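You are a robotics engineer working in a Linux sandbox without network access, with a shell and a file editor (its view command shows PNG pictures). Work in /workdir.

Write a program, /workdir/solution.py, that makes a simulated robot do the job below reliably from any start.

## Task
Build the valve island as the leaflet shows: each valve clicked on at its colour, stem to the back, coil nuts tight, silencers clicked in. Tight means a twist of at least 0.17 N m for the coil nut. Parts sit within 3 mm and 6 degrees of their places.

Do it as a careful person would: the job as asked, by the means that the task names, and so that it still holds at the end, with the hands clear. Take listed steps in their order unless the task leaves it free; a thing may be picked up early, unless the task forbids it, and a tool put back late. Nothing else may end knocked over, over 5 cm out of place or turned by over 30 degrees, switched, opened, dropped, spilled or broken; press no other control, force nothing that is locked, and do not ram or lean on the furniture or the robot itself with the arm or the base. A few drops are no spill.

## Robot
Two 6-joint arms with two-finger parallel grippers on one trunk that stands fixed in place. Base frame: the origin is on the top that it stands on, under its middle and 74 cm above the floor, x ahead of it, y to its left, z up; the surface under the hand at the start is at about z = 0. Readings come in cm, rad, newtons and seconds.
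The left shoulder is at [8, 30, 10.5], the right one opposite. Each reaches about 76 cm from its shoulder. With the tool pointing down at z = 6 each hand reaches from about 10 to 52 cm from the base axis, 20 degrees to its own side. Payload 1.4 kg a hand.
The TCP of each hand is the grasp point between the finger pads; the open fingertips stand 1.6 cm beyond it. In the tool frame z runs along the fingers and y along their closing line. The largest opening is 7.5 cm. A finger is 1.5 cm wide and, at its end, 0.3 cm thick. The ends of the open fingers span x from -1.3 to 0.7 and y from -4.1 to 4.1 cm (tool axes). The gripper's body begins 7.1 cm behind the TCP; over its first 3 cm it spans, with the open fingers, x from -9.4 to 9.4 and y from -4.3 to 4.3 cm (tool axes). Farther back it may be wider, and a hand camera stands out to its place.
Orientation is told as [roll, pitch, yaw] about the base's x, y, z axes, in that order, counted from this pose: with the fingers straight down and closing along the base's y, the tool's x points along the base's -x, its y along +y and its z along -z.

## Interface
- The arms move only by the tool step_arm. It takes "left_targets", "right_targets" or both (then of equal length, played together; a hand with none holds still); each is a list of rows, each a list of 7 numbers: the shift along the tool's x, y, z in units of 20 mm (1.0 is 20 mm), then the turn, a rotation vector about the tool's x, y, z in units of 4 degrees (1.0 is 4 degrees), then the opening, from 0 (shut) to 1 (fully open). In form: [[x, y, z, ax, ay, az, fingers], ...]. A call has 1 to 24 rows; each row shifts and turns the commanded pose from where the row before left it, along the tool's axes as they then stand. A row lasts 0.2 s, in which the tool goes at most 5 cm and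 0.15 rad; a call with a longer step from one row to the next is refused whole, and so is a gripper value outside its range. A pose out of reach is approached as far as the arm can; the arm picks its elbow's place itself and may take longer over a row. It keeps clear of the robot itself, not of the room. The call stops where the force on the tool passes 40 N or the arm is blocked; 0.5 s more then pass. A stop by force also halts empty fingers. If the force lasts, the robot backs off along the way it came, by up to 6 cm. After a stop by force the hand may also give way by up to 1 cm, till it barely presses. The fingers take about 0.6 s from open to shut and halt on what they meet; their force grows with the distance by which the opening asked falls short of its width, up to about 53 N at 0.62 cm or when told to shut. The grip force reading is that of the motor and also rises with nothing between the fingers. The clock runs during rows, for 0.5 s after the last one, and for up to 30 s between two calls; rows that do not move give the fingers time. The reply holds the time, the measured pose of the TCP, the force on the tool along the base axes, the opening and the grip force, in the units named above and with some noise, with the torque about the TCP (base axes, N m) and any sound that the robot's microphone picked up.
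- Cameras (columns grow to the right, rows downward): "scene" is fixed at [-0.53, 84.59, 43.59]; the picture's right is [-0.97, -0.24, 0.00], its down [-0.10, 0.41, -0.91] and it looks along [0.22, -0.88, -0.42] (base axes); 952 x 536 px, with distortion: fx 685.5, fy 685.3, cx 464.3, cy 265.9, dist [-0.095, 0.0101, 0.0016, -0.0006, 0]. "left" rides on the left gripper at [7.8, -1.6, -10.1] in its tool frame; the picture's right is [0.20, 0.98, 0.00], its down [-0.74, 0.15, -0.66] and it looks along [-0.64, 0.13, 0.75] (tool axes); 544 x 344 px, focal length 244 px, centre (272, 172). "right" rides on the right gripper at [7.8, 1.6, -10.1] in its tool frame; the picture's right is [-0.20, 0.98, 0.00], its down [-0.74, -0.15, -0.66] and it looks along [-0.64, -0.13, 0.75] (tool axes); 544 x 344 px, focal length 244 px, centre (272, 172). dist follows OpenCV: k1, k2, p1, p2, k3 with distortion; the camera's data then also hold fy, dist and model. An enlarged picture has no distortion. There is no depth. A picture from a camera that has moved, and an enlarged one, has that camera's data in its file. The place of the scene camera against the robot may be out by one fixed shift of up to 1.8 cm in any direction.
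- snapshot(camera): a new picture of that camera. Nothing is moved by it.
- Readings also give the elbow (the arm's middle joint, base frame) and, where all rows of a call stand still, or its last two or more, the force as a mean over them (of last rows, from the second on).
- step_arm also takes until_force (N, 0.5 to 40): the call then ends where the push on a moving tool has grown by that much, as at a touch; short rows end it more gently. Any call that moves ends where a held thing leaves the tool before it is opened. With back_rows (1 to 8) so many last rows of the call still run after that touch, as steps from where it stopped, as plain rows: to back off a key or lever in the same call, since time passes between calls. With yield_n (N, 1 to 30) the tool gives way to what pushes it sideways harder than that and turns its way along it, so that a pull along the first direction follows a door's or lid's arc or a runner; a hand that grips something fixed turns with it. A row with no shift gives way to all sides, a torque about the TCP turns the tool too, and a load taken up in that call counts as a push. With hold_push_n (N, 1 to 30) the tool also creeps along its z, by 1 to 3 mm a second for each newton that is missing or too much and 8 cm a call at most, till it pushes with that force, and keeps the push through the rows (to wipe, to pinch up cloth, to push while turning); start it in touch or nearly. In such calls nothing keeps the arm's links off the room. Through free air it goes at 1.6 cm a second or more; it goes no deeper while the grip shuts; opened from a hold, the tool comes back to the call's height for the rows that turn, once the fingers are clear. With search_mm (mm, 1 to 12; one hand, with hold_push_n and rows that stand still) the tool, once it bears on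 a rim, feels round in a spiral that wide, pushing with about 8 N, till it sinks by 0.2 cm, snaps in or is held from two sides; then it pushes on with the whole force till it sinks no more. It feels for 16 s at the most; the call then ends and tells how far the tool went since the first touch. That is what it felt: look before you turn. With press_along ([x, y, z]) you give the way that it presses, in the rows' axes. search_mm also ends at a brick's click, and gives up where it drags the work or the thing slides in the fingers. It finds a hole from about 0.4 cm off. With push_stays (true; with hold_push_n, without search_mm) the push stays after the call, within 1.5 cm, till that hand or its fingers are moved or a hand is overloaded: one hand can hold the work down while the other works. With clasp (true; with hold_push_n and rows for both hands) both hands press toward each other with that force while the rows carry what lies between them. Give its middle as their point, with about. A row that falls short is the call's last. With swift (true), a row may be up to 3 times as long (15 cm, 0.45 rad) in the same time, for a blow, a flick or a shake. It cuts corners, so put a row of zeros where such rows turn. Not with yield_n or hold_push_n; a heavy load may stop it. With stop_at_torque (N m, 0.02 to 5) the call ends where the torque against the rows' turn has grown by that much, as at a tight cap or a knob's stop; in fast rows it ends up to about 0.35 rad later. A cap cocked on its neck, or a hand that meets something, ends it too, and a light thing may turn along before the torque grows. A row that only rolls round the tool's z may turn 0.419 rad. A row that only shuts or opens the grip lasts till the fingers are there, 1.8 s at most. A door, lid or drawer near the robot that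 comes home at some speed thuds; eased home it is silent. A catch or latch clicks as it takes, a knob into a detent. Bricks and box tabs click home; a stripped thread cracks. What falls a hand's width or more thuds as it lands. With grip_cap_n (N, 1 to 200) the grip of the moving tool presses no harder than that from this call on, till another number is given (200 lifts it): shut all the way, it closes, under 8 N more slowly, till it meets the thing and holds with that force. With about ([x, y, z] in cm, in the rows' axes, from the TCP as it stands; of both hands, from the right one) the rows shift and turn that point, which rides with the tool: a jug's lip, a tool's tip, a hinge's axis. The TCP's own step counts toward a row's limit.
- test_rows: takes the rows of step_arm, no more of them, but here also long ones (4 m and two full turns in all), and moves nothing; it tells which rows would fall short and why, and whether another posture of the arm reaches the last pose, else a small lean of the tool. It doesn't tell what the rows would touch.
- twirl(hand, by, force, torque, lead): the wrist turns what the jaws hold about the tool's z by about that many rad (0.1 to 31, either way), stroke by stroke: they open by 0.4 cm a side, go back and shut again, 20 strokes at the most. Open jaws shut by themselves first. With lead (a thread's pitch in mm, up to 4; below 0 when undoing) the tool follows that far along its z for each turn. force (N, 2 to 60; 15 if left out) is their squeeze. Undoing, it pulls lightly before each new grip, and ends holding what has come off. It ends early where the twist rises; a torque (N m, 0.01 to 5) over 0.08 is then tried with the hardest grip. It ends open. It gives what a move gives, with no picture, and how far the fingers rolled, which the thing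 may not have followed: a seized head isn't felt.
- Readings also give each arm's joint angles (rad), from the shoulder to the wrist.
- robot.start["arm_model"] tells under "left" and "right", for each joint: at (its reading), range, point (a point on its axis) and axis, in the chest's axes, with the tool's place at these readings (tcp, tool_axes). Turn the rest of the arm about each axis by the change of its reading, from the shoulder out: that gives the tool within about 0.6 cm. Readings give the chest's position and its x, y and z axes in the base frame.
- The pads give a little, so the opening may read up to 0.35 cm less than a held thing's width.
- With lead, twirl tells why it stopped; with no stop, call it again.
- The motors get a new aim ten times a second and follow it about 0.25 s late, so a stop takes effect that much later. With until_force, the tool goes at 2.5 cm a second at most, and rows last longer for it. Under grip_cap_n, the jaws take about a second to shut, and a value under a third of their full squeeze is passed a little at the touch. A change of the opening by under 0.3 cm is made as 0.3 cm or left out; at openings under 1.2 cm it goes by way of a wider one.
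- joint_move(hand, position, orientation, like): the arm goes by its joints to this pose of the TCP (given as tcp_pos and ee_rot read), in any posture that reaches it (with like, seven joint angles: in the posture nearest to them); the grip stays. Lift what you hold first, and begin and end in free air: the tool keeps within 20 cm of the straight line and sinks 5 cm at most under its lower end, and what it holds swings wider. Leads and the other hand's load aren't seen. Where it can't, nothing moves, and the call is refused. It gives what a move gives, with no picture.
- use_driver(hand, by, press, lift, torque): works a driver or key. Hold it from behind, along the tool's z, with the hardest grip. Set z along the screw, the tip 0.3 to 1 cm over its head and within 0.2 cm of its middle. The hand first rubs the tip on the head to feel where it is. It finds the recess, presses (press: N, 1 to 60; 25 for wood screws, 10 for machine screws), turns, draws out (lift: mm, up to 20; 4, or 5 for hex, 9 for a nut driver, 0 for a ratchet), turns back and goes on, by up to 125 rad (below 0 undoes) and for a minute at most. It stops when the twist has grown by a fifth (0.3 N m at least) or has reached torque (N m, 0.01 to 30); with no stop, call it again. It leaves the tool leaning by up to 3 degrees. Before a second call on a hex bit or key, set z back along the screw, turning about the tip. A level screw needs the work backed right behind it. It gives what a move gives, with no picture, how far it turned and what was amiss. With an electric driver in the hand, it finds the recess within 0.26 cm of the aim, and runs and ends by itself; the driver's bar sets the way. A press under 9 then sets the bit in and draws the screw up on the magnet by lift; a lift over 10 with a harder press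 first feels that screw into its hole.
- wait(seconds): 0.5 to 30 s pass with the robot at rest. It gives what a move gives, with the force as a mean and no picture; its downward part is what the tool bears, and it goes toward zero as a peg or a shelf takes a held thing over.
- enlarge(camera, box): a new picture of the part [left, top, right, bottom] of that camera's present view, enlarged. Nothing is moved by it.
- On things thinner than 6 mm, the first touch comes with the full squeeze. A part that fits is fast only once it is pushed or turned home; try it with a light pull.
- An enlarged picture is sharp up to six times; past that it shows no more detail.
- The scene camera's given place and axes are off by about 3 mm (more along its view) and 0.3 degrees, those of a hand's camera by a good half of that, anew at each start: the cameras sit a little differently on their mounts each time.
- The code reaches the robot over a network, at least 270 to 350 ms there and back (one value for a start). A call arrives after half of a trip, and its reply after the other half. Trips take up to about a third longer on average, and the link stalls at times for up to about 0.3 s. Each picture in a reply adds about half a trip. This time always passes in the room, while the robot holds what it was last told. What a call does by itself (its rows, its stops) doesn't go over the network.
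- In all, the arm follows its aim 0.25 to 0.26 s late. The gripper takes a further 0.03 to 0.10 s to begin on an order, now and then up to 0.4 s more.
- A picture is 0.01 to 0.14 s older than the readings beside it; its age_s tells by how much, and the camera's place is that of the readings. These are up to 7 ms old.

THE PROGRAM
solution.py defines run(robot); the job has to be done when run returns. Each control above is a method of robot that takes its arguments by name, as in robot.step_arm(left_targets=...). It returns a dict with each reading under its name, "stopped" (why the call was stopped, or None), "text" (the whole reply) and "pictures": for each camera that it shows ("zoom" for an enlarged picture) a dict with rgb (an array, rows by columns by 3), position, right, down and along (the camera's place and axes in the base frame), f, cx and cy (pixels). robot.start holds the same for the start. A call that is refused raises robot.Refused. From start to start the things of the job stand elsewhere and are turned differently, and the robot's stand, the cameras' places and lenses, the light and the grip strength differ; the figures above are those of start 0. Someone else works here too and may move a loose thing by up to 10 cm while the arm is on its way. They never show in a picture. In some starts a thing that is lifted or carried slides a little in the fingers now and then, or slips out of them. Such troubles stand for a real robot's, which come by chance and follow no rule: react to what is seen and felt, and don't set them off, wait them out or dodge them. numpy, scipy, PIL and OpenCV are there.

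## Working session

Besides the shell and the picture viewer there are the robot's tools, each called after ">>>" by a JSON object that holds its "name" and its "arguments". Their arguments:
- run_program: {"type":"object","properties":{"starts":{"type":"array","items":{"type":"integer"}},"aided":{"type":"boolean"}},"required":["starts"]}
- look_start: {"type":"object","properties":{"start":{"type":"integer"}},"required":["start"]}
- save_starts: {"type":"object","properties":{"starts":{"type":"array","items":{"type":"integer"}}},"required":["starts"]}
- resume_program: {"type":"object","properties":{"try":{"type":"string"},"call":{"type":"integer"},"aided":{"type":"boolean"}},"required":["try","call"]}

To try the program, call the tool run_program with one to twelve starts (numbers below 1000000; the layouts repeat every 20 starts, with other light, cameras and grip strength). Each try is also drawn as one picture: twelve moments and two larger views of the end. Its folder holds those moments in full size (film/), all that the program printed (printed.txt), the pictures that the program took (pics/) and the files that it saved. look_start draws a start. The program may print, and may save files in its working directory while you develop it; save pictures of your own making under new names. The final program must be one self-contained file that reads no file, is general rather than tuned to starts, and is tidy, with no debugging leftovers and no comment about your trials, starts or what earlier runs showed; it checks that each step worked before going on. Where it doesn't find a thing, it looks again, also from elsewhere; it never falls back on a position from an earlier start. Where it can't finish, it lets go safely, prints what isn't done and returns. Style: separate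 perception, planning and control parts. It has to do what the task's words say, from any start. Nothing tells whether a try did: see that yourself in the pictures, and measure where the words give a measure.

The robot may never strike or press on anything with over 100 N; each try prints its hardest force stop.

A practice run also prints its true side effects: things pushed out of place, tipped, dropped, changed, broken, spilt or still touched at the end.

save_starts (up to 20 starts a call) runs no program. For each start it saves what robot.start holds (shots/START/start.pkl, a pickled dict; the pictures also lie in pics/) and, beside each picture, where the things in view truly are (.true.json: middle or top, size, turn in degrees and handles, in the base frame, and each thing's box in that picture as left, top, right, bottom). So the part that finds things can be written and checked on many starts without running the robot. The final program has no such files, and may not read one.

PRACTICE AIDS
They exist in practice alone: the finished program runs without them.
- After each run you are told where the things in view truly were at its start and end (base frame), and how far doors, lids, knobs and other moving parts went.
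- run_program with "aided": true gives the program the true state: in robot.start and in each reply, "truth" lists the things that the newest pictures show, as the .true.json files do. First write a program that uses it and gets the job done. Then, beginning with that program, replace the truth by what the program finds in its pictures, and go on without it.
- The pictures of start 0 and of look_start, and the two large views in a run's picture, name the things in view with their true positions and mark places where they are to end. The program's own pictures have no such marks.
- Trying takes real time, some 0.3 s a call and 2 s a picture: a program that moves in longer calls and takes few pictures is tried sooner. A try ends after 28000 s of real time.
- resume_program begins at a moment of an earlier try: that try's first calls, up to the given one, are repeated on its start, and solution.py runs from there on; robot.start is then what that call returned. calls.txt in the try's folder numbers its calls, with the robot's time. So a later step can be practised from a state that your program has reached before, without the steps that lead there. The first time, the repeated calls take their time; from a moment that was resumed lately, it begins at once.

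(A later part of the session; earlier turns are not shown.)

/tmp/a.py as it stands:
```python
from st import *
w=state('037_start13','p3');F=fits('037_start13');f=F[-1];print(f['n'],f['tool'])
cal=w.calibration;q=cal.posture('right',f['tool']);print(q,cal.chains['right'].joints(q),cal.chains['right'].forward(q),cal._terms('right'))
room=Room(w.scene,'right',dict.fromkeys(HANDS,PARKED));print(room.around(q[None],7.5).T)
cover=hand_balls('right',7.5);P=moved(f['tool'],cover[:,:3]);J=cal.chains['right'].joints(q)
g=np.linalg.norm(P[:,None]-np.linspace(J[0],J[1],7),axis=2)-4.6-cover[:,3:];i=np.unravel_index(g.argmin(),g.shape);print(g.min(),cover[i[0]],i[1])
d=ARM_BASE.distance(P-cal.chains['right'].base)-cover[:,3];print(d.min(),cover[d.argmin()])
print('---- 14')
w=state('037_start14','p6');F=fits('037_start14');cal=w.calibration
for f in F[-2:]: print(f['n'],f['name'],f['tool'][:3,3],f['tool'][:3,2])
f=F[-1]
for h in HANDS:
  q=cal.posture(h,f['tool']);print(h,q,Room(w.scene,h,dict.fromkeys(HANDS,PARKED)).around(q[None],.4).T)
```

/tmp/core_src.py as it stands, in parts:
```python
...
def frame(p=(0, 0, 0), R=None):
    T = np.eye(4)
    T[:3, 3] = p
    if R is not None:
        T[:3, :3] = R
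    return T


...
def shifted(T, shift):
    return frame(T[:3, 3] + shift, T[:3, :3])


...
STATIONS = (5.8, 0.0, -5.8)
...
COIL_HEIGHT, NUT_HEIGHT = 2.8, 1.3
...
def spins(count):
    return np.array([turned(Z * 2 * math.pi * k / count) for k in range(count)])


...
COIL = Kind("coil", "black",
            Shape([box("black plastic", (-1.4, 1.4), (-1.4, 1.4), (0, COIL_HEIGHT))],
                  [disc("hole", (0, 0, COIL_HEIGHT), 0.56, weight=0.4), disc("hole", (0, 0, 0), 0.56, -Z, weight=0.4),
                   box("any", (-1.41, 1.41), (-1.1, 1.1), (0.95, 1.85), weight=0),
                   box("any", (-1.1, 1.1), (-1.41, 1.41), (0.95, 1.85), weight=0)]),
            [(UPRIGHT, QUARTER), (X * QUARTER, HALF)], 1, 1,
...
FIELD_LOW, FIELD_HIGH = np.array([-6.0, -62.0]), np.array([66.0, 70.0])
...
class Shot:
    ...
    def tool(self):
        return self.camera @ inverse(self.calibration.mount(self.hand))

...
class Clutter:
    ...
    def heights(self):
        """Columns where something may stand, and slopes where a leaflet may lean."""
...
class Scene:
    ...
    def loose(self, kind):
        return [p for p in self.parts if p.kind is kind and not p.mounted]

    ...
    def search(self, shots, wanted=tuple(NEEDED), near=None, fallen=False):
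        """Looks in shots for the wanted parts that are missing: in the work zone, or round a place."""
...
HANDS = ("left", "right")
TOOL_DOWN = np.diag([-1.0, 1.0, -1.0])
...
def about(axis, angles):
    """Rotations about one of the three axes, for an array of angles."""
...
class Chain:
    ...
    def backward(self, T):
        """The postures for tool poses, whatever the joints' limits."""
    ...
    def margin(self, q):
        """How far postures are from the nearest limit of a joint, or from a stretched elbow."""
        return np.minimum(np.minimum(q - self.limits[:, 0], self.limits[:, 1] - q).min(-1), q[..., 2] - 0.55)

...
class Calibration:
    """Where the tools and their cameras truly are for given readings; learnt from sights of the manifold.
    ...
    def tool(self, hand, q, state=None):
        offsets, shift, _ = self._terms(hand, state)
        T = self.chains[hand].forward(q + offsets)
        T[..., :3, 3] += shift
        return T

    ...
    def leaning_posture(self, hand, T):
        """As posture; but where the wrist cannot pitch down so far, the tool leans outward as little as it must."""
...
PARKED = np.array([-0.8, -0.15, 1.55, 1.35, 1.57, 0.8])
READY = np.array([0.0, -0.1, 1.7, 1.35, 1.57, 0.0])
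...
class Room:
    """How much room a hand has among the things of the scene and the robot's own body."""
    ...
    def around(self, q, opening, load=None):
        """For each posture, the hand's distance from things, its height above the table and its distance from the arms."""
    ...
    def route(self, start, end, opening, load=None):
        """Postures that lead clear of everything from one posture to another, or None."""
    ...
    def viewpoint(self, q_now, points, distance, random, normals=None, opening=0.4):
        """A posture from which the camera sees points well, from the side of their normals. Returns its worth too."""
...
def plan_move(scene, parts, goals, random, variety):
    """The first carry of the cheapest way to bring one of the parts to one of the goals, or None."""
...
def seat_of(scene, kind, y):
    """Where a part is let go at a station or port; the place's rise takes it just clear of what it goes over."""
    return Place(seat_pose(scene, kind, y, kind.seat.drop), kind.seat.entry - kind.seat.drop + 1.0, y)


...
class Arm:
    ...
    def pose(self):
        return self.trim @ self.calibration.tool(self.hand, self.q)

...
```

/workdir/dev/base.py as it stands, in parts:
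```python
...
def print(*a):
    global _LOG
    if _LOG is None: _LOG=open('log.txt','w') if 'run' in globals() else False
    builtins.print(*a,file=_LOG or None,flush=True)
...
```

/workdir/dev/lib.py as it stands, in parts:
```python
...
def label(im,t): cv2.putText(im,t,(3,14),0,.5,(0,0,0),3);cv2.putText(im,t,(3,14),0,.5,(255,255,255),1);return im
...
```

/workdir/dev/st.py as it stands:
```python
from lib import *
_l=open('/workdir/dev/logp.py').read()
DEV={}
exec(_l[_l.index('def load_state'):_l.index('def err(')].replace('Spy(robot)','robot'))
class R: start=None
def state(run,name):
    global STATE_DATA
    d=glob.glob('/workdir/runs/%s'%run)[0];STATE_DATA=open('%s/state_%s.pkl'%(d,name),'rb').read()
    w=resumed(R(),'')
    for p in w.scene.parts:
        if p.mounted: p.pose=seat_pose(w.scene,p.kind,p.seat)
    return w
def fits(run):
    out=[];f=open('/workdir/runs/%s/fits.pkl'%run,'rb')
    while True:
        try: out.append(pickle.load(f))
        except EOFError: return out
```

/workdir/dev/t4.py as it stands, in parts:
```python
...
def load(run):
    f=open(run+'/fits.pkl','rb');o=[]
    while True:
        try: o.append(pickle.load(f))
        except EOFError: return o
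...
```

```bash
cd /workdir/dev; echo $PYTHONPATH; cp /tmp/a.py a.py; python a.py
```

```text
34 [[ -0.052   0.998  -0.03   18.118]
 [  0.806   0.06    0.589 -20.652]
 [  0.59    0.007  -0.808   7.275]
 [  0.      0.      0.      1.   ]]
[-0.307 -0.373  2.585  1.185  0.975  1.15 ] [[  7.906 -30.595  10.51 ]
 [ -1.274 -27.681  35.091]
 [ 20.872 -34.71   25.259]
 [ 19.099 -34.147  18.096]] [[ -0.026   0.999  -0.029  18.515]
 [  0.801   0.038   0.598 -20.686]
 [  0.598  -0.007  -0.801   7.409]
 [  0.      0.      0.      1.   ]] (array([ 0.004,  0.   ,  0.015, -0.021,  0.009, -0.019]), array([-0.174,  0.069,  0.368]), array([ 0.11 , -0.08 , -0.208, -0.001,  0.   , -0.002]))
[[2.186 5.543 0.502]]
-0.18070162887118946 [-5.793 -6.05  -7.2    0.4  ] 0
2.546801345218608 [-3.71 -6.05 -4.6   0.4 ]
---- 14
61 manifold [16.405  5.697  5.091] [ 0.207 -0.54  -0.816]
62 coil [16.412  5.845  4.86 ] [ 0.205 -0.539 -0.817]
left [ 1.054 -0.383  2.532  0.374  1.481  0.319] [[2.786 3.125 5.999]]
right [1.338 0.873 0.952 1.844 1.901 2.144] [[0.428 3.125 6.445]]
```

```bash
cd /workdir/dev; cat > a.py <<'E'
from st import *
w=state('037_start14','p6');cal=w.calibration;sc=w.scene
for p in sc.loose(COIL): print(p.pose[:3,3],p.label,p.label_known)
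for p in sc.loose(COIL):
    if p.pose[0,3]<14: p.label=np.array([2,0,-1,-2.]);p.pose=fits('037_start14')[-1]['pose']
for k in range(3):
  m=plan_move(sc,sc.loose(COIL),[seat_of(sc,COIL,y) for y in STATIONS],w.random,k)
  print(m.hand,m.tool[:3,3],m.tool[:3,2],m.cost,m.place.y)
  room=Room(sc,m.hand,dict.fromkeys(HANDS,PARKED));q=cal.leaning_posture(m.hand,shifted(m.tool,4.3*Z));print(q,room.around(np.array([q,PARKED]),4.8).T,room.route(PARKED,q,4.8))
for coil in sc.loose(COIL):
  if coil.label_known: continue
  sides = coil.pose @ spins(4)[coil.label >= min(-1.5, coil.label.max() - 1.2)]
  for h in HANDS:
    room=Room(sc,h,dict.fromkeys(HANDS,PARKED))
    v,q=room.viewpoint(PARKED,(sides @ (-1.41, 0, COIL_HEIGHT / 2, 1))[:, :3], 15,w.random, -sides[:, :3, 0])
    if q is not None: print(h,v,q,cal.tool(h,q)[:3,3],room.around(np.array([q,PARKED]),.4).T,room.route(PARKED,q,.4))
H=sc.clutter.heights();im=cv2.applyColorMap(np.clip(H*12,0,255).astype(np.uint8),cv2.COLORMAP_JET)[::-1,::-1];cv2.imwrite('../v/a.png',cv2.resize(im,None,fx=4,fy=4,interpolation=0));print(FIELD_LOW,FIELD_HIGH)
E
python a.py
```

```text
[12.672  1.917 -0.013] [ 0.    -0.933 -1.137  0.   ] False
[33.123 -3.063 -0.015] [ 2.597  0.     0.    -0.172] True
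[38.806 -7.909 -0.011] [ 0.     0.    -0.403 -2.359] False
left [32.978 -2.976  2.674] [ 0.113 -0.064 -0.991] 0.949433989591651 5.8
[0.869 0.675 1.124 1.211 1.613 0.322] [[ 2.711  5.302 14.301]
 [ 3.    21.019 16.13 ]] [[-0.8   -0.15   1.55   1.35   1.57   0.8  ]
 [ 0.869  0.675  1.124  1.211  1.613  0.322]
 [ 0.869  0.675  1.124  1.211  1.613  0.322]]
left [33.127 -3.057  2.685] [-0.002 -0.002 -1.   ] 2.066285590367375 5.8
[ 0.977  0.718  1.064  1.349  1.566 -1.138] [[ 2.785  5.382 16.13 ]
 [ 3.    21.019 16.13 ]] [[-0.8   -0.15   1.55   1.35   1.57   0.8  ]
 [ 0.977  0.718  1.064  1.349  1.566 -1.138]
 [ 0.977  0.718  1.064  1.349  1.566 -1.138]]
left [33.127 -3.057  2.685] [-0.002 -0.002 -1.   ] 2.855077555701533 5.8
[0.788 0.564 1.318 1.25  1.566 1.814] [[ 2.644  5.382 16.13 ]
 [ 3.    21.019 16.13 ]] [[-0.8   -0.15   1.55   1.35   1.57   0.8  ]
 [ 0.788  0.564  1.318  1.25   1.566  1.814]
 [ 0.788  0.564  1.318  1.25   1.566  1.814]]
left 0.21953140137100438 [0.897 0.695 1.196 0.771 1.979 1.012] [41.667 -9.449  6.202] [[ 2.673  4.475 16.13 ]
 [ 3.    21.633 16.13 ]] [[-0.8   -0.15   1.55   1.35   1.57   0.8  ]
 [ 0.897  0.695  1.196  0.771  1.979  1.012]
 [ 0.897  0.695  1.196  0.771  1.979  1.012]]
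right 0.329360258692615 [ 0.435  0.481  1.5    0.813  1.25  -0.709] [44.982 -9.106  5.882] [[ 2.689  4.183 16.123]
 [ 3.    21.54  15.716]] None
[ -6. -62.] [66. 70.]
```

```bash
cd /workdir/dev; cat >> a.py <<'E'
room=Room(sc,'right',dict.fromkeys(HANDS,PARKED));path=np.linspace(PARKED,q,16)
print(np.c_[cal.tool('right',path)[:,:3,3],room.around(path,.4).T])
path=np.linspace(PARKED,READY,8)
print(np.c_[cal.tool('right',path)[:,:3,3],room.around(path,.4).T])
E
python a.py | tail -24
```

```text
[[ 27.445 -47.499  23.301   3.     21.54   15.716]
 [ 29.662 -46.379  22.469   3.     20.706  14.882]
 [ 31.821 -45.035  21.585   0.95   19.821  14.106]
 [ 33.902 -43.466  20.649  -0.7    18.884  13.42 ]
 [ 35.889 -41.675  19.662  -0.85   17.897  12.863]
 [ 37.761 -39.662  18.624  -0.95   16.86   12.471]
 [ 39.498 -37.431  17.537  -1.884  15.774  12.279]
 [ 41.078 -34.985  16.402  -2.982  14.642  12.317]
 [ 42.476 -32.33   15.222  -4.05   13.464  12.601]
 [ 43.666 -29.476  13.998  -4.05   12.243  13.135]
 [ 44.624 -26.434  12.732  -4.05   10.983  13.91 ]
 [ 45.321 -23.219  11.427  -3.336   9.684  14.905]
 [ 45.73  -19.853  10.087  -2.55    8.352  16.093]
 [ 45.826 -16.359   8.713  -1.678   6.988  16.123]
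 [ 45.585 -12.765   7.311   0.337   5.597  16.123]
 [ 44.982  -9.106   5.882   2.689   4.183  16.123]]
[[ 27.445 -47.499  23.301   3.     21.54   15.716]
 [ 28.663 -44.895  22.371   3.     20.61   14.101]
 [ 29.565 -42.278  21.485   2.653  19.728  12.537]
 [ 30.177 -39.686  20.64    1.663  18.892  11.053]
 [ 30.527 -37.144  19.834   0.054  18.099   9.685]
 [ 30.643 -34.67   19.064  -0.85   17.344   8.478]
 [ 30.551 -32.275  18.328  -0.95   16.625   7.482]
 [ 30.275 -29.963  17.622  -0.95   15.936   6.75 ]]
```

View /workdir/v/a.png

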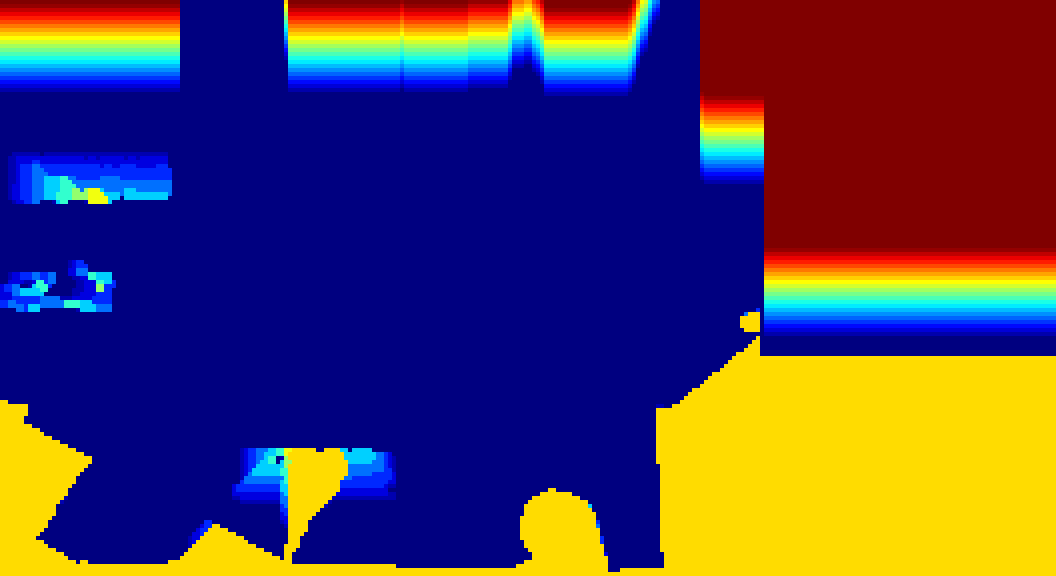

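```bash
cd /workdir; grep -h " survey \[" runs/03[17]*/log.txt runs/029*/log.txt /dev/null | sed 's/True/T/g;s/False/./g;s/, / /g' ; ls -d runs/03[17]* runs/029* | tr '\n' ' '; cd dev; cat > a.py <<'E'
from lib import *
start=pickle.load(open('../shots/0/start.pkl','rb'))
cal=Calibration(start);sc=Scene(cal)
print(cal.chains['right'].limits,cal.chains['right'].lengths,cal.chains['right'].tool)
for mx,my in ((29.2,12.8),(24.2,17.8),(29.2,17.8),(19.2,-2.2),(29.2,-7.2)):
  cal.state[:3]=(mx,my,0)
  for hand in HANDS:
    chain, side = cal.chains[hand], 1 if hand == "left" else -1
    tools = [sc.manifold @ frame((x, side * y, 15), about(2, side * yaw) @ TOOL_DOWN) for x, y, yaw in ((-2, 9, 0.5), (-2, 0, 0), (-3, -6, -0.5))]
    print(mx,my,hand,chain.margin(chain.backward(np.array(tools))),chain.margin(cal.leaning_posture(hand,np.array(tools))),chain.backward(np.array(tools))[:,3])
E
python a.py; cat ../layouts.txt | cut -c1-150 | head -50
```

```text
[117 c45 p15] survey ['left'] [. T T T . T T T T]
[127 c48 p16] survey ['left' 'right'] [. T T . . . T T . T T . . T T T]
[124 c46 p15] survey ['left' 'right'] [. T T . . . T . T T . . T T T]
[125 c48 p16] survey ['left' 'right'] [. T T . . . T . T T T . T T T T]
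[122 c46 p15] survey ['left' 'right'] [. T T . . T T . T T . . T T T]
[126 c46 p15] survey ['left' 'right'] [. T T . . T T . T T . . T T T]
[122 c46 p15] survey ['left' 'right'] [. T T T . T T T . T T . . . T]
[120 c46 p15] survey ['left' 'right'] [. T T . . . T . T T . . T T T]
[125 c48 p16] survey ['left'] [. T T T . T T T T]
[126 c48 p16] survey ['left' 'right'] [. T T T . T T T T . T T . . . T]
[121 c46 p15] survey ['left' 'right'] [. T T . . . T . T T . . T T T]
[120 c46 p15] survey ['left' 'right'] [. T T . . . T . T T . . T T T]
[115 c45 p15] survey ['left'] [. . T T . T T T T]
[126 c46 p15] survey ['left' 'right'] [. T T T . T T T . T T . . . T]
[121 c46 p15] survey ['left' 'right'] [. T T T . . T T . T T . . . T]
[125 c46 p15] survey ['left' 'right'] [. T T . . T T T . T T . . . T]
[126 c48 p16] survey ['left' 'right'] [. T T T . T T T T . T T . . . T]
[121 c46 p15] survey ['left' 'right'] [. T T . . T T . T T . . T T T]
[115 c45 p15] survey ['left'] [. T T T . T T T T]
[127 c48 p16] survey ['left' 'right'] [. T T . . . T . T T T . T T T T]
[117 c45 p15] survey ['left'] [. T T T . T T T T]
[117 c45 p15] survey ['left'] [. . T T . T T T T]
[125 c46 p15] survey ['left' 'right'] [. T T . . T T T . T T . . . T]
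runs/029_start1 runs/029_start2 runs/029_start3 runs/031_start1 runs/031_start11 runs/031_start4 runs/031_start5 runs/031_start6 runs/031_start7 runs/031_start8 runs/031_start9 runs/037_start0 runs/037_start10 runs/037_start12 runs/037_start13 runs/037_start14 runs/037_start15 runs/037_start16 runs/037_start17 runs/037_start18 runs/037_start19 runs/037_start21 runs/037_start25 [[-2.583  3.019]
 [-1.536  2.059]
 [ 0.035  3.054]
 [-1.536  1.536]
 [ 0.035  3.107]
 [-2.059  2.059]] [np.float64(26.407675020720777), np.float64(25.223528698419653), np.float64(7.400936123723331)] [ 4.402  0.006 16.628]
29.2 12.8 left [0.12  0.111 0.073] [0.12  0.111 0.073] [1.416 1.425 1.463]
29.2 12.8 right [-0.038 -0.332 -0.31 ] [ 0.035  0.093 -0.31 ] [1.574 1.868 1.814]
24.2 17.8 left [0.084 0.114 0.121] [0.084 0.114 0.121] [1.452 1.422 1.415]
24.2 17.8 right [-0.086 -0.313 -0.31 ] [ 0.047  0.062 -0.31 ] [1.622 1.849 1.794]
29.2 17.8 left [0.118 0.12  0.107] [0.118 0.12  0.107] [1.418 1.416 1.429]
29.2 17.8 right [-0.241 -0.31  -0.31 ] [ 0.139 -0.065 -0.31 ] [1.777 1.831 1.782]
19.2 -2.2 left [ 0.12   0.06  -0.126] [0.12  0.06  0.049] [1.416 1.475 1.662]
19.2 -2.2 right [0.105 0.104 0.01 ] [0.105 0.104 0.035] [1.431 1.432 1.526]
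29.2 -7.2 left [ 0.054 -0.379 -0.319] [0.054 0.248 0.166] [1.481 1.915 1.855]
29.2 -7.2 right [ 0.121  0.081 -0.005] [0.121 0.081 0.035] [1.415 1.455 1.54 ]
--- start 0
   baffle nut [20.7, -37.0, 9.4] [3.0, 3.0, 1.6] -90.0 0 
   black gasket [43.2, 11.8, 1.6] [3.0, 5.6, 0.4] -90.0 0 
   black gasket [43.2, 17.8, 1.6] [3.0, 5.6, 0.4] -90.0 0 
   black gasket [43.2, 23.8, 1.6] [3.0, 5.6, 0.4] -90.0 0 
   blue valve [32.9, 25.1, 1.6] [3.2, 5.6, 6.7] 129.0 90 
   bowl guard [20.7, -37.0, 7.7] [5.8, 5.8, 7.8] -90.0 0 
   coil nut [13.6, 20.4, 0.7] [2.4, 2.4, 1.3] -145.0 0 
   coil nut [17.9, 30.4, 0.7] [2.4, 2.4, 1.3] 109.0 0 
   coil nut [31.5, 40.2, 0.7] [2.4, 2.4, 1.3] -71.0 0 
   filter bowl [20.7, -37.0, 8.2] [4.4, 4.4, 7.6] -90.0 0 
   red valve [33.6, 9.7, 1.6] [3.2, 5.6, 6.7] -39.0 90 
   silencer [43.2, 0.8, 2.9] [1.9, 1.9, 5.0] -90.0 0 
   silencer [43.2, 5.8, 2.9] [1.9, 1.9, 5.0] -90.0 0 
   solenoid coil [15.9, -12.4, 1.4] [2.8, 2.8, 2.8] -139.0 0 
   solenoid coil [29.4, -5.6, 1.4] [2.8, 2.8, 2.8] -143.0 0 
   yellow valve [32.9, 33.0, 3.4] [3.2, 5.6, 6.7] -93.0 0 
--- start 1
   air filter leaflet [47.6, -34.0, 13.3] [42.0, 19.3, 26.5] -90.0 0 
   black gasket [43.2, 16.8, 1.6] [3.0, 5.6, 0.4] -90.0 0 
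   black gasket [43.2, 22.8, 1.6] [3.0, 5.6, 0.4] -90.0 0 
   black gasket [43.3, 28.5, 1.6] [3.0, 5.6, 0.4] -88.0 0 
   blue valve [33.7, 19.5, 1.6] [3.2, 5.6, 6.7] 50.0 90 
   bowl guard [20.7, -32.0, 7.7] [5.8, 5.8, 7.8] -90.0 0 
   coil nut [12.7, 37.1, 0.7] [2.4, 2.4, 1.3] -101.0 0 
   coil nut [19.2, 45.3, 0.7] [2.4, 2.4, 1.3] 67.0 0 
   coil nut [31.8, 42.7, 0.7] [2.4, 2.4, 1.3] 66.0 0 
   filter bowl [20.7, -32.0, 8.2] [4.4, 4.4, 7.6] -90.0 0 
   red valve [33.2, 10.2, 3.4] [3.2, 5.6, 6.7] -89.0 0 
   silencer [39.3, 5.3, 0.9] [1.9, 1.9, 5.0] -106.0 91 
   silencer [43.2, 10.8, 2.9] [1.9, 1.9, 5.0] -90.0 0 
   solenoid coil [20.7, 3.6, 1.4] [2.8, 2.8, 2.8] -113.0 0 
   solenoid coil [23.4, -1.2, 1.4] [2.8, 2.8, 2.8] -88.0 0 
   yellow valve [31.0, 34.4, 1.6] [3.2, 5.6, 6.7] -100.0 90 
--- start 2
   air filter leaflet [52.6, -39.0, 13.3] [42.0, 19.3, 26.5] -90.0 0 
   baffle nut [25.7, -37.0, 9.4] [3.0, 3.0, 1.6] -90.0 0 
   black gasket [48.2, 11.8, 1.6] [3.0, 5.6, 0.4] -90.0 0 
   black gasket [48.2, 17.8, 1.6] [3.0, 5.6, 0.4] -90.0 0 
   black gasket [48.2, 23.8, 1.6] [3.0, 5.6, 0.4] -90.0 0 
   blue valve [41.6, 19.6, 1.6] [3.2, 5.6, 6.7] 62.0 90 
   coil nut [19.6, 20.4, 0.7] [2.4, 2.4, 1.3] 33.0 0 
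   coil nut [28.5, 31.4, 0.7] [2.4, 2.4, 1.3] -95.0 0 
   coil nut [32.7, 36.0, 0.7] [2.4, 2.4, 1.3] -151.0 0 
   red valve [37.6, 11.9, 3.4] [3.2, 5.6, 6.7] -87.0 0 
   silencer [37.6, 3.4, 0.9] [1.9, 1.9, 5.0] -90.0 91 
   silencer [43.8, 1.6, 0.9] [1.9, 1.9, 5.0] -120.0 91 
   solenoid coil [25.2, -6.9, 1.4] [2.8, 2.8, 2.8] -29.0 0 
   solenoid coil [35.1, -9.3, 1.4] [2.8, 2.8, 2.8] 121.0 0 
   solenoid coil [36.9, -2.4, 1.4] [2.8, 2.8, 2.8] -87.0 0 
```

```bash
cd /workdir; for s in 12 16; do tail -16 runs/037_start$s/log.txt | cut -c1-190; done; grep -v "False [0-5]\.[0-9]* lead" runs/037_start25/log.txt | sed -n '/STATE p3/,$p' | grep -v "  grip\|  over\|label\|entered" | cut -c1-170 | awk 'NR<24 || /nut|twist|coil q|valve q/' | head -120
```

```text
[1901 c815 p119] STATE p14
[1906 c818 p120]   off seat coil q 0.69 0.75 share 0.62 [ 0.12  0.   -0.22  1.49  0.3   0.01] TRUTH [30.2, -8.1, 7.4] yaw -91.0 tilt 0 err [ 0.19 -0.07 -0.22]
[1906 c818 p120]   off seat coil q 0.72 0.81 share 0.62 [ 0.33  0.12 -0.21  0.44 -2.45 -0.5 ] TRUTH [30.2, -2.2, 7.4] yaw -91.0 tilt 0 err [ 0.36 -0.03 -0.21]
[1906 c818 p120]   off seat red valve q 0.76 0.78 share 0.65 [ 0.02  0.02  0.09 -0.01 -0.35  0.78] TRUTH [29.2, 3.7, 6.4] yaw -90.0 tilt 1 err [ 0.13 -0.2   0.04]
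[1906 c818 p120]   off seat yellow valve q 0.73 0.81 share 0.65 [ 0.3   0.08 -0.11  1.12 -3.01 -1.03] TRUTH [29.2, -2.2, 6.4] yaw -91.0 tilt 0 err [ 0.22 -0.11 -0.16]
[1906 c818 p120]   off seat blue valve q 0.85 0.85 share 0.61 [ 0.03 -0.01  0.03  0.13 -0.26 -0.01] TRUTH [29.2, -8.0, 6.4] yaw -91.0 tilt 0 err [ 0.07 -0.14 -0.02]
[1906 c818 p120]   off seat coil nut q 0.86 0.88 share 1.00 [-0.04  0.04  0.03 -1.25  0.31  0.03] TRUTH [30.2, 3.8, 9.5] yaw 52.0 tilt 1 err [ 0.09 -0.27 -0.02]
[1906 c818 p120]   off seat coil nut q 0.81 0.81 share 1.00 [-0.01 -0.02 -0.01 -0.08  0.67  0.02] TRUTH [30.2, -8.0, 9.5] yaw -64.0 tilt 0 err [ 0.05 -0.15 -0.06]
[1906 c818 p120]   off seat coil nut q 0.82 0.83 share 0.86 [-0.01 -0.02  0.01 -0.23  0.47 -0.  ] TRUTH [30.2, -2.2, 9.5] yaw -174.0 tilt 0 err [ 0.09 -0.15 -0.04]
[1906 c818 p120]   off seat silencer q 0.84 0.85 share 0.85 [ 0.03 -0.02 -0.06  0.41  0.49 -0.  ] TRUTH [29.2, 8.6, 3.7] yaw -50.0 tilt 0 err [ 0.21 -0.11 -0.06]
[1906 c818 p120]   off seat silencer q 0.86 0.90 share 0.94 [ 0.03  0.02  0.02 -0.32 -0.3   0.1 ] TRUTH [29.2, -13.0, 3.7] yaw 105.0 tilt 0 err [ 0.04 -0.15  0.02]
[1906 c818 p120]   off seat coil q 0.72 0.83 share 0.64 [ 0.37  0.33 -0.31 -2.4   3.16  0.93] TRUTH [30.2, 3.7, 7.4] yaw -90.0 tilt 1 err [ 0.58  0.16 -0.31]
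[1906 c819 p121]   off seat coil q 0.53 0.71 share 0.65 [ 0.24  0.1  -0.26 -0.23  1.04 -0.51] TRUTH [30.2, -2.2, 7.4] yaw -91.0 tilt 0 err [ 0.37 -0.04 -0.26]
[1906 c820 p122]   off seat yellow valve q 0.78 0.80 share 0.61 [ 0.02  0.03 -0.08  0.36  0.85 -0.46] TRUTH [29.2, -2.2, 6.4] yaw -91.0 tilt 0 err [ 0.17 -0.13 -0.13]
[1906 c821 p123]   off seat coil q 0.60 0.82 share 0.67 [ 0.44  0.27 -0.3  -1.49 -0.61 -0.69] TRUTH [30.2, 3.7, 7.4] yaw -90.0 tilt 1 err [ 0.57  0.06 -0.31]
[1914 c823 p123] END real 951 s cpu 79
[1881 c810 p120] STATE p14
[1885 c813 p121]   off seat coil q 0.66 0.77 share 0.64 [ 0.29 -0.22 -0.27 -0.13 -0.71 -0.79] TRUTH [30.2, 7.8, 7.4] yaw -92.0 tilt 0 err [ 0.42 -0.21 -0.27]
[1885 c813 p121]   off seat coil q 0.77 0.87 share 0.59 [ 0.3  -0.07 -0.19 -0.87 -2.85 -0.52] TRUTH [30.2, 13.6, 7.4] yaw -91.0 tilt 0 err [ 0.41 -0.03 -0.19]
[1885 c813 p121]   off seat coil q 0.69 0.82 share 0.68 [ 0.27 -0.32 -0.23 -0.52 -1.43  1.16] TRUTH [30.2, 2.0, 7.4] yaw -90.0 tilt 0 err [ 0.36 -0.29 -0.23]
[1885 c813 p121]   off seat red valve q 0.73 0.80 share 0.64 [-0.08  0.01 -0.07 -0.21  4.17 -0.46] TRUTH [29.2, 13.6, 6.4] yaw -91.0 tilt 0 err [ 0.34  0.04 -0.13]
[1885 c813 p121]   off seat yellow valve q 0.62 0.67 share 0.69 [ 0.01 -0.03  0.07 -0.43 -0.38 -0.88] TRUTH [29.2, 7.8, 6.4] yaw -91.0 tilt 0 err [0.15 0.01 0.02]
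[1885 c813 p121]   off seat blue valve q 0.67 0.68 share 0.72 [ 0.01  0.    0.04  0.24  0.79 -0.94] TRUTH [29.2, 2.0, 6.4] yaw -91.0 tilt 0 err [ 0.19  0.01 -0.01]
[1885 c813 p121]   off seat coil nut q 0.87 0.86 share 0.95 [-0.    0.01  0.02 -0.47  0.55  0.02] TRUTH [30.2, 13.6, 9.4] yaw -21.0 tilt 0 err [0.18 0.03 0.07]
[1885 c813 p121]   off seat coil nut q 0.84 0.84 share 1.00 [-0.    0.01  0.02 -0.36  0.39  0.  ] TRUTH [30.2, 2.0, 9.5] yaw -147.0 tilt 0 err [ 0.13  0.03 -0.03]
[1885 c813 p121]   off seat coil nut q 0.84 0.84 share 1.00 [ 0.    0.02  0.04 -0.2   0.58  0.01] TRUTH [30.2, 7.8, 9.5] yaw 27.0 tilt 0 err [ 0.16  0.03 -0.01]
[1885 c813 p121]   off seat silencer q 0.79 0.78 share 0.73 [ 0.02  0.01 -0.01 -0.21  0.03  0.01] TRUTH [29.2, -3.0, 3.7] yaw -27.0 tilt 0 err [ 0.13 -0.01 -0.01]
[1885 c813 p121]   off seat silencer q 0.90 0.91 share 0.95 [ 0.03 -0.03  0.03  0.43 -0.33  0.02] TRUTH [29.2, 18.6, 3.7] yaw -150.0 tilt 0 err [0.21 0.02 0.03]
[1885 c814 p122]   off seat coil q 0.65 0.76 share 0.66 [ 0.24 -0.18 -0.19  0.32 -0.5  -0.71] TRUTH [30.2, 7.8, 7.4] yaw -92.0 tilt 0 err [ 0.39 -0.18 -0.19]
[1885 c815 p123]   off seat coil q 0.72 0.79 share 0.63 [ 0.12 -0.03 -0.13  0.21 -0.5  -0.41] TRUTH [30.2, 13.6, 7.4] yaw -91.0 tilt 0 err [ 0.31 -0.03 -0.13]
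[1885 c816 p124]   off seat coil q 0.77 0.85 share 0.72 [ 0.21 -0.25 -0.17  0.1  -0.34  1.1 ] TRUTH [30.2, 2.0, 7.4] yaw -90.0 tilt 0 err [ 0.35 -0.24 -0.17]
[1895 c819 p124] END real 932 s cpu 72
[290 c129 p31] STATE p3
[295 c132 p32] take red valve right shift [-0.1  -0.26 -0.01] tilt 0 open 5.2 q 0.85 TRUTH [35.9, -10.7, 3.4] yaw -89.0 tilt 0 err [ 0.03 -0.38 -0.11] -> 5.8
[304 c137 p32]   at grasp [-0.1  -0.03 -0.13] width 3.15 3.2 54.6
[328 c151 p35]    push 10 [ 0.06 -0.03  0.18] [1.3, 0.0, 13.3] False
[330 c152 p35]    push 13 [ 0.08 -0.07  0.06] [1.0, -0.2, 16.6] False
[332 c153 p35]    push 16 [ 0.02 -0.07 -0.02] [-0.2, -1.0, 18.4] False
[334 c154 p35]    TEXT heard: snap
[334 c154 p35]    push 19 [-0.01 -0.1  -0.34] [1.3, 0.6, 20.0] True
[341 c158 p36]   off seat red valve q 0.89 0.89 share 0.95 [ 0.01  0.04  0.02 -0.01  0.18  0.03] TRUTH [24.2, -1.4, 6.4] yaw -90.0 tilt 0 err [-0.05 -0.22 -0.03]
[341 c158 p36] STATE p4
[354 c163 p37] take yellow valve left shift [-0.42 -0.1  -0.02] tilt 0 open 7.5 q 0.87 TRUTH [23.9, 14.5, 1.6] yaw -2.0 tilt 90 err [-0.24 -0.12 -0.05] -> None
[361 c167 p37]   at grasp [0.1  0.01 0.14] width 5.55 5.6 54.9
[388 c180 p40] take yellow valve left shift [-0.67 -0.37  0.08] tilt 37 open 7.5 q 0.76 TRUTH [19.5, 16.2, 1.6] yaw -150.0 tilt 90 err [ 0.15 -0.69  0.08] -> None
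[395 c184 p40]   at grasp [0.   0.12 0.02] width 5.59 5.6 54.5
[425 c197 p43] take yellow valve left shift [ 0.75  0.29 -0.06] tilt 0 open 5.2 q 0.77 TRUTH [37.0, 16.3, 3.4] yaw -173.0 tilt 0 err [ 0.26  0.53 -0.11] -> 0.0
[425 c197 p43] TROUBLE the yellow valve has moved
[428 c200 p44] take yellow valve left shift [-0.02  0.02 -0.05] tilt 0 open 5.2 q 0.86 TRUTH [37.0, 16.3, 3.4] yaw -173.0 tilt 0 err [ 0.24  0.55 -0.16] -> 0.0
[440 c207 p44]   at grasp [ 0.08 -0.04  0.12] width 3.15 3.2 55.3
[469 c222 p47]    push 10 [-0.05  0.06  0.15] [1.5, -2.5, 15.5] False
[471 c223 p47]    push 13 [-0.    0.12  0.04] [-0.2, 0.6, 15.5] False
[473 c224 p47]    push 16 [ 0.02  0.14 -0.06] [-0.9, 0.9, 19.1] False
[475 c225 p47]    TEXT heard: snap
[475 c225 p47]    push 19 [-0.1   0.11 -0.36] [0.2, -0.2, 19.8] True
[482 c229 p48]   off seat yellow valve q 0.88 0.88 share 0.95 [ 0.01 -0.    0.01 -0.7  -0.13 -0.24] TRUTH [24.2, -7.2, 6.4] yaw -90.0 tilt 0 err [-0.07 -0.24 -0.04]
[617 c297 p59]   off seat blue valve q 0.90 0.90 share 0.95 [ 0.01  0.01  0.    0.07 -0.17  0.05] TRUTH [24.2, -13.0, 6.4] yaw -90.0 tilt 1 err [-0.06 -0.25 -0.05]
[730 c357 p76]   off seat coil q 0.72 0.69 share 0.91 [-0.02 -0.04 -0.06 -0.43 -0.25 -0.54] TRUTH [25.1, -13.0, 7.4] yaw -90.0 tilt 0 err [-0.03 -0.24 -0.06]
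[788 c387 p81]   off seat coil q 0.75 0.76 share 0.90 [ 0.01  0.04 -0.06 -0.14 -0.09  0.24] TRUTH [25.2, -1.3, 7.4] yaw -90.0 tilt 0 err [-0.04 -0.26 -0.06]
[847 c416 p86]   off seat coil q 0.65 0.66 share 0.90 [ 0.02 -0.03 -0.1   0.06 -0.33  0.21] TRUTH [25.1, -7.2, 7.4] yaw -90.0 tilt 0 err [ 0.06 -0.24 -0.1 ]
[865 c422 p87] take coil nut left shift [ 0.03  0.35 -0.02] tilt 0 open 4.4 q 0.82 TRUTH [37.6, 24.3, 0.7] yaw -37.0 tilt 0 err [-0.08  0.16 -0.07] -> 5.8
[916 c450 p92]   off seat coil nut q 0.86 0.87 share 1.00 [ 0.04  0.01  0.63  0.39  0.2  -0.01] TRUTH [25.2, -1.3, 10.0] yaw -120.0 tilt 1 err [ 0.1  -0.28  0.08]
[1150 c515 p93]    twist 0.08 False 6.03 lead -0.026 2.17 [ 0.05 -0.36  0.63]
[1153 c516 p93]    twist 0.27 True 6.13 lead -0.044 2.13 [-0.03 -0.34  0.66]
[1155 c518 p93]    twist 0.27 True 6.14 lead -0.044 2.13 [-0.06 -0.34  0.66]
[1156 c519 p93]    twist 0.29 True 6.14 lead -0.048 2.13 [-0.07 -0.29  0.66]
[1158 c520 p93]    twist 0.35 True 6.15 lead -0.051 2.13 [-0.11 -0.23  0.69]
[1159 c521 p93]    twist 0.40 True 6.16 lead -0.055 2.13 [-0.1  -0.2   0.67]
[1160 c522 p93]    twist 0.46 True 6.17 lead -0.060 2.13 [-0.1  -0.22  0.69]
[1166 c526 p94]   off seat coil nut q 0.81 0.81 share 1.00 [ 0.06 -0.01  0.03  0.13  0.22  0.02] TRUTH [25.2, -1.4, 9.5] yaw 34.0 tilt 0 err [ 0.15 -0.2  -0.02]
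[1166 c527 p95]   off seat coil q 0.84 0.84 share 0.47 [-0.01 -0.02 -0.09 -0.27  0.26 -1.36] TRUTH [25.2, -1.4, 7.4] yaw -91.0 tilt 0 err [ 0.09 -0.21 -0.09]
[1180 c531 p96] take coil nut left shift [-0.07 -0.04 -0.03] tilt 0 open 4.4 q 0.82 TRUTH [43.0, 13.0, 0.7] yaw 48.0 tilt 0 err [-0.1  -0.08 -0.07] -> 0.0
[1225 c556 p101]   off seat coil nut q 0.85 0.87 share 1.00 [ 0.06 -0.12  0.65  0.99  0.54 -0.82] TRUTH [25.2, -7.4, 10.0] yaw -170.0 tilt 2 err [ 0.12 -0.16  0.1 ]
[1471 c626 p102]    twist 0.05 False 6.04 lead -0.035 2.17 [ 0.   -0.6   0.54]
[1473 c627 p102]    twist 0.17 False 6.14 lead -0.038 2.17 [-0.01 -0.58  0.55]
[1477 c628 p102]    twist 0.31 True 6.23 lead -0.042 2.28 [ 0.16 -0.07  0.59]
[1479 c630 p102]    twist 0.53 True 6.24 lead -0.068 2.28 [ 0.15 -0.11  0.6 ]
[1480 c631 p102]    twist 0.57 True 6.25 lead -0.077 2.28 [ 0.15 -0.11  0.6 ]
[1486 c635 p103]   off seat coil nut q 0.89 0.89 share 1.00 [ 0.11 -0.03 -0.02 -0.21  1.38  0.76] TRUTH [25.3, -7.2, 9.6] yaw -25.0 tilt 1 err [ 0.06 -0.26 -0.17]
[1486 c636 p104]   off seat coil q 0.76 0.78 share 0.48 [-0.01 -0.11 -0.17 -0.48  0.83 -0.38] TRUTH [25.3, -7.2, 7.5] yaw -91.0 tilt 1 err [-0.06 -0.33 -0.27]
[1525 c645 p105] take coil nut right shift [-0.32 -0.03  0.02] tilt 7 open 4.4 q 0.74 TRUTH [2.9, 16.5, 0.7] yaw -3.0 tilt 0 err [-0.17  0.03 -0.05] -> -5.8
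[1581 c669 p108] take coil nut right shift [0.24 0.07 0.02] tilt 0 open 4.4 q 0.80 TRUTH [11.1, -13.1, 0.7] yaw -150.0 tilt 0 err [ 0.14 -0.26 -0.03] -> -5.8
[1616 c691 p113]   off seat coil nut q 0.79 0.80 share 1.00 [ 0.   -0.04  0.66  0.76  0.04 -0.2 ] TRUTH [25.2, -13.1, 10.1] yaw 132.0 tilt 1 err [ 0.03 -0.19  0.01]
[1891 c774 p114]    twist 0.29 True 6.09 lead 0.043 2.28 [ 0.27 -0.14  0.55]
[1894 c776 p114]    twist 0.36 True 6.10 lead 0.039 2.28 [ 0.23 -0.14  0.55]
[1895 c777 p114]    twist 0.36 True 6.10 lead 0.045 2.28 [ 0.23 -0.17  0.54]
[1896 c778 p114]    twist 0.41 True 6.11 lead 0.051 2.28 [ 0.22 -0.22  0.52]
[1898 c779 p114]    twist 0.48 True 6.12 lead 0.054 2.28 [ 0.22 -0.26  0.52]
[1903 c783 p115]   off seat coil nut q 0.87 0.87 share 1.00 [-0.04 -0.01  0.14  0.09 -0.22  0.  ] TRUTH [25.2, -13.0, 9.5] yaw -157.0 tilt 0 err [-0.   -0.26  0.09]
[1903 c784 p116]   off seat coil q 0.61 0.61 share 0.48 [-0.   -0.06 -0.01  0.13 -0.04 -0.91] TRUTH [25.1, -13.1, 7.4] yaw -91.0 tilt 0 err [ 0.14 -0.21 -0.01]
[2065 c875 p133]   off seat coil q 0.77 0.90 share 0.71 [ 0.26 -0.32 -0.2  -0.1  -1.67 -0.52] TRUTH [25.1, -13.1, 7.4] yaw -91.0 tilt 0 err [ 0.32 -0.4  -0.2 ]
[2065 c875 p133]   off seat coil q 0.73 0.80 share 0.66 [ 0.38 -0.22 -0.11 -1.   -0.65 -0.22] TRUTH [25.3, -7.2, 7.5] yaw -91.0 tilt 1 err [ 0.28 -0.38 -0.21]
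[2065 c875 p133]   off seat coil q 0.60 0.58 share 0.24 [-0.   -0.    0.05  0.09 -0.03 -0.51] TRUTH [25.2, -1.4, 7.4] yaw -91.0 tilt 0 err [ 0.03 -0.19  0.05]
[2065 c875 p133]   off seat red valve q 0.80 0.84 share 0.58 [ 0.03 -0.    0.01 -0.24 -0.66 -0.34] TRUTH [24.2, -1.4, 6.4] yaw -91.0 tilt 0 err [ 0.02 -0.17 -0.04]
[2065 c875 p133]   off seat yellow valve q 0.74 0.74 share 0.68 [-0.   -0.02  0.16 -0.17  1.82 -0.62] TRUTH [24.3, -7.2, 6.5] yaw -91.0 tilt 1 err [ 0.02 -0.19  0.01]
[2065 c875 p133]   off seat blue valve q 0.73 0.76 share 0.71 [ 0.02 -0.01 -0.    0.02 -0.39 -0.92] TRUTH [24.2, -13.0, 6.4] yaw -91.0 tilt 0 err [ 0.01 -0.2  -0.05]
[2065 c875 p133]   off seat coil nut q 0.00 0.00 share 0.10 [0.  0.  0.2 0.  0.  0. ] TRUTH [25.2, -1.4, 9.5] yaw 34.0 tilt 0 err [ 0.03 -0.19  0.15]
[2065 c875 p133]   off seat coil nut q 0.88 0.88 share 1.00 [-0.02 -0.01 -0.   -0.5   0.14 -0.02] TRUTH [25.2, -13.0, 9.5] yaw -157.0 tilt 0 err [-0.01 -0.19 -0.05]
[2065 c875 p133]   off seat coil nut q 0.85 0.86 share 1.00 [ 0.03  0.04  0.15 -0.05  1.25  0.07] TRUTH [25.3, -7.2, 9.6] yaw -25.0 tilt 1 err [-0.04 -0.14 -0.  ]
[2065 c876 p134]   off seat coil q 0.82 0.88 share 0.76 [ 0.05 -0.08 -0.08 -0.01 -0.35  0.58] TRUTH [25.1, -13.1, 7.4] yaw -91.0 tilt 0 err [ 0.15 -0.14 -0.08]
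[2065 c877 p135]   off seat coil q 0.69 0.69 share 0.70 [ 0.08 -0.06  0.11 -0.28  0.33 -1.3 ] TRUTH [25.3, -7.2, 7.5] yaw -91.0 tilt 1 err [ 0.02 -0.21  0.01]
[2065 c878 p136]   off seat coil q 0.65 0.66 share 0.24 [-0.    0.01  0.01  0.38 -0.21 -0.61] TRUTH [25.2, -1.4, 7.4] yaw -91.0 tilt 0 err [ 0.06 -0.14  0.01]
[2072 c882 p138]   off seat coil q 0.82 0.82 share 0.40 [ 0.01 -0.05 -0.21  1.33  0.99 -0.89] TRUTH [25.2, -1.4, 7.4] yaw -91.0 tilt 0 err [ 0.04 -0.22 -0.21]
[2072 c883 p139]   off seat coil nut q 0.85 0.86 share 1.00 [ 0.05 -0.02 -0.    0.21  0.33 -0.01] TRUTH [25.2, -1.4, 9.5] yaw 34.0 tilt 0 err [ 0.04 -0.16 -0.05]
```

```bash
cd /workdir; cat runs/03[17]*/log.txt | grep "heard" | sed 's/^\[[^]]*\]//' | sort | uniq -c; grep -c heard runs/037*/log.txt; sed -n '/STATE p10/,/STATE p11/p' runs/037_start25/log.txt | grep twist | cut -c1-100; cat runs/037*/log.txt | grep twist | python3 -c "
import sys,re,numpy as np
P=np.array([[float(x) for x in re.search(r'\[([^\]]*)\]\$',l.strip())[1].split()] for l in sys.stdin])
print(len(P),np.percentile(np.hypot(P[:,0],P[:,1]),[10,50,90,99,100]))"
```

```text
     82     TEXT heard: snap
runs/037_start0/log.txt:5
runs/037_start10/log.txt:5
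runs/037_start12/log.txt:5
runs/037_start13/log.txt:0
runs/037_start14/log.txt:3
runs/037_start15/log.txt:5
runs/037_start16/log.txt:5
runs/037_start17/log.txt:5
runs/037_start18/log.txt:5
runs/037_start19/log.txt:5
runs/037_start21/log.txt:0
runs/037_start25/log.txt:5
[1251 c565 p102]    twist 0.06 False 0.87 lead -0.018 2.32 [-0.18 -0.49  1.07]
[1255 c566 p102]    twist 0.06 False 1.15 lead -0.017 2.32 [-0.05 -0.08  1.15]
[1279 c573 p102]    twist 0.08 False 1.51 lead -0.026 2.28 [-0.1  -0.63  1.01]
[1283 c574 p102]    twist 0.08 False 1.79 lead -0.020 2.28 [ 0.14 -0.23  1.16]
[1306 c580 p102]    twist 0.04 False 2.16 lead -0.023 2.13 [-0.07 -0.77  1.06]
[1310 c581 p102]    twist 0.10 False 2.44 lead -0.025 2.13 [-0.14 -0.24  1.22]
[1332 c587 p102]    twist 0.07 False 2.80 lead -0.027 2.17 [-0.12 -0.48  0.84]
[1337 c588 p102]    twist 0.07 False 3.08 lead -0.022 2.17 [ 0.07 -0.23  1.  ]
[1359 c594 p102]    twist 0.06 False 3.45 lead -0.029 2.13 [-0.07 -0.8   0.8 ]
[1363 c595 p102]    twist 0.08 False 3.72 lead -0.027 2.13 [-0.03 -0.25  0.96]
[1386 c601 p102]    twist 0.11 False 4.09 lead -0.022 2.17 [-0.08 -0.64  0.59]
[1390 c602 p102]    twist 0.05 False 4.37 lead -0.024 2.17 [ 0.1  -0.23  0.76]
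[1412 c608 p102]    twist 0.06 False 4.73 lead -0.037 2.17 [-0.11 -0.75  0.6 ]
[1417 c609 p102]    twist 0.05 False 5.01 lead -0.030 2.17 [ 0.06 -0.24  0.76]
[1439 c615 p102]    twist 0.08 False 5.38 lead -0.033 2.17 [-0.06 -0.7   0.5 ]
[1441 c616 p102]    twist 0.06 False 5.47 lead -0.029 2.17 [-0.02 -0.56  0.64]
[1443 c617 p102]    twist 0.07 False 5.57 lead -0.027 2.17 [-0.04 -0.34  0.65]
[1446 c618 p102]    twist 0.04 False 5.66 lead -0.030 2.17 [ 0.06 -0.2   0.65]
[1463 c623 p102]    twist 0.05 False 5.75 lead -0.033 2.17 [-0.   -0.11  0.38]
[1466 c624 p102]    twist 0.03 False 5.85 lead -0.019 2.17 [-0.01 -0.15  0.38]
[1468 c625 p102]    twist 0.08 False 5.94 lead -0.030 2.17 [ 0.16 -0.67  0.38]
[1471 c626 p102]    twist 0.05 False 6.04 lead -0.035 2.17 [ 0.   -0.6   0.54]
[1473 c627 p102]    twist 0.17 False 6.14 lead -0.038 2.17 [-0.01 -0.58  0.55]
[1477 c628 p102]    twist 0.31 True 6.23 lead -0.042 2.28 [ 0.16 -0.07  0.59]
[1479 c630 p102]    twist 0.53 True 6.24 lead -0.068 2.28 [ 0.15 -0.11  0.6 ]
[1480 c631 p102]    twist 0.57 True 6.25 lead -0.077 2.28 [ 0.15 -0.11  0.6 ]
732 [0.06082763 0.16492423 0.35506335 0.67435031 0.80305666]
```

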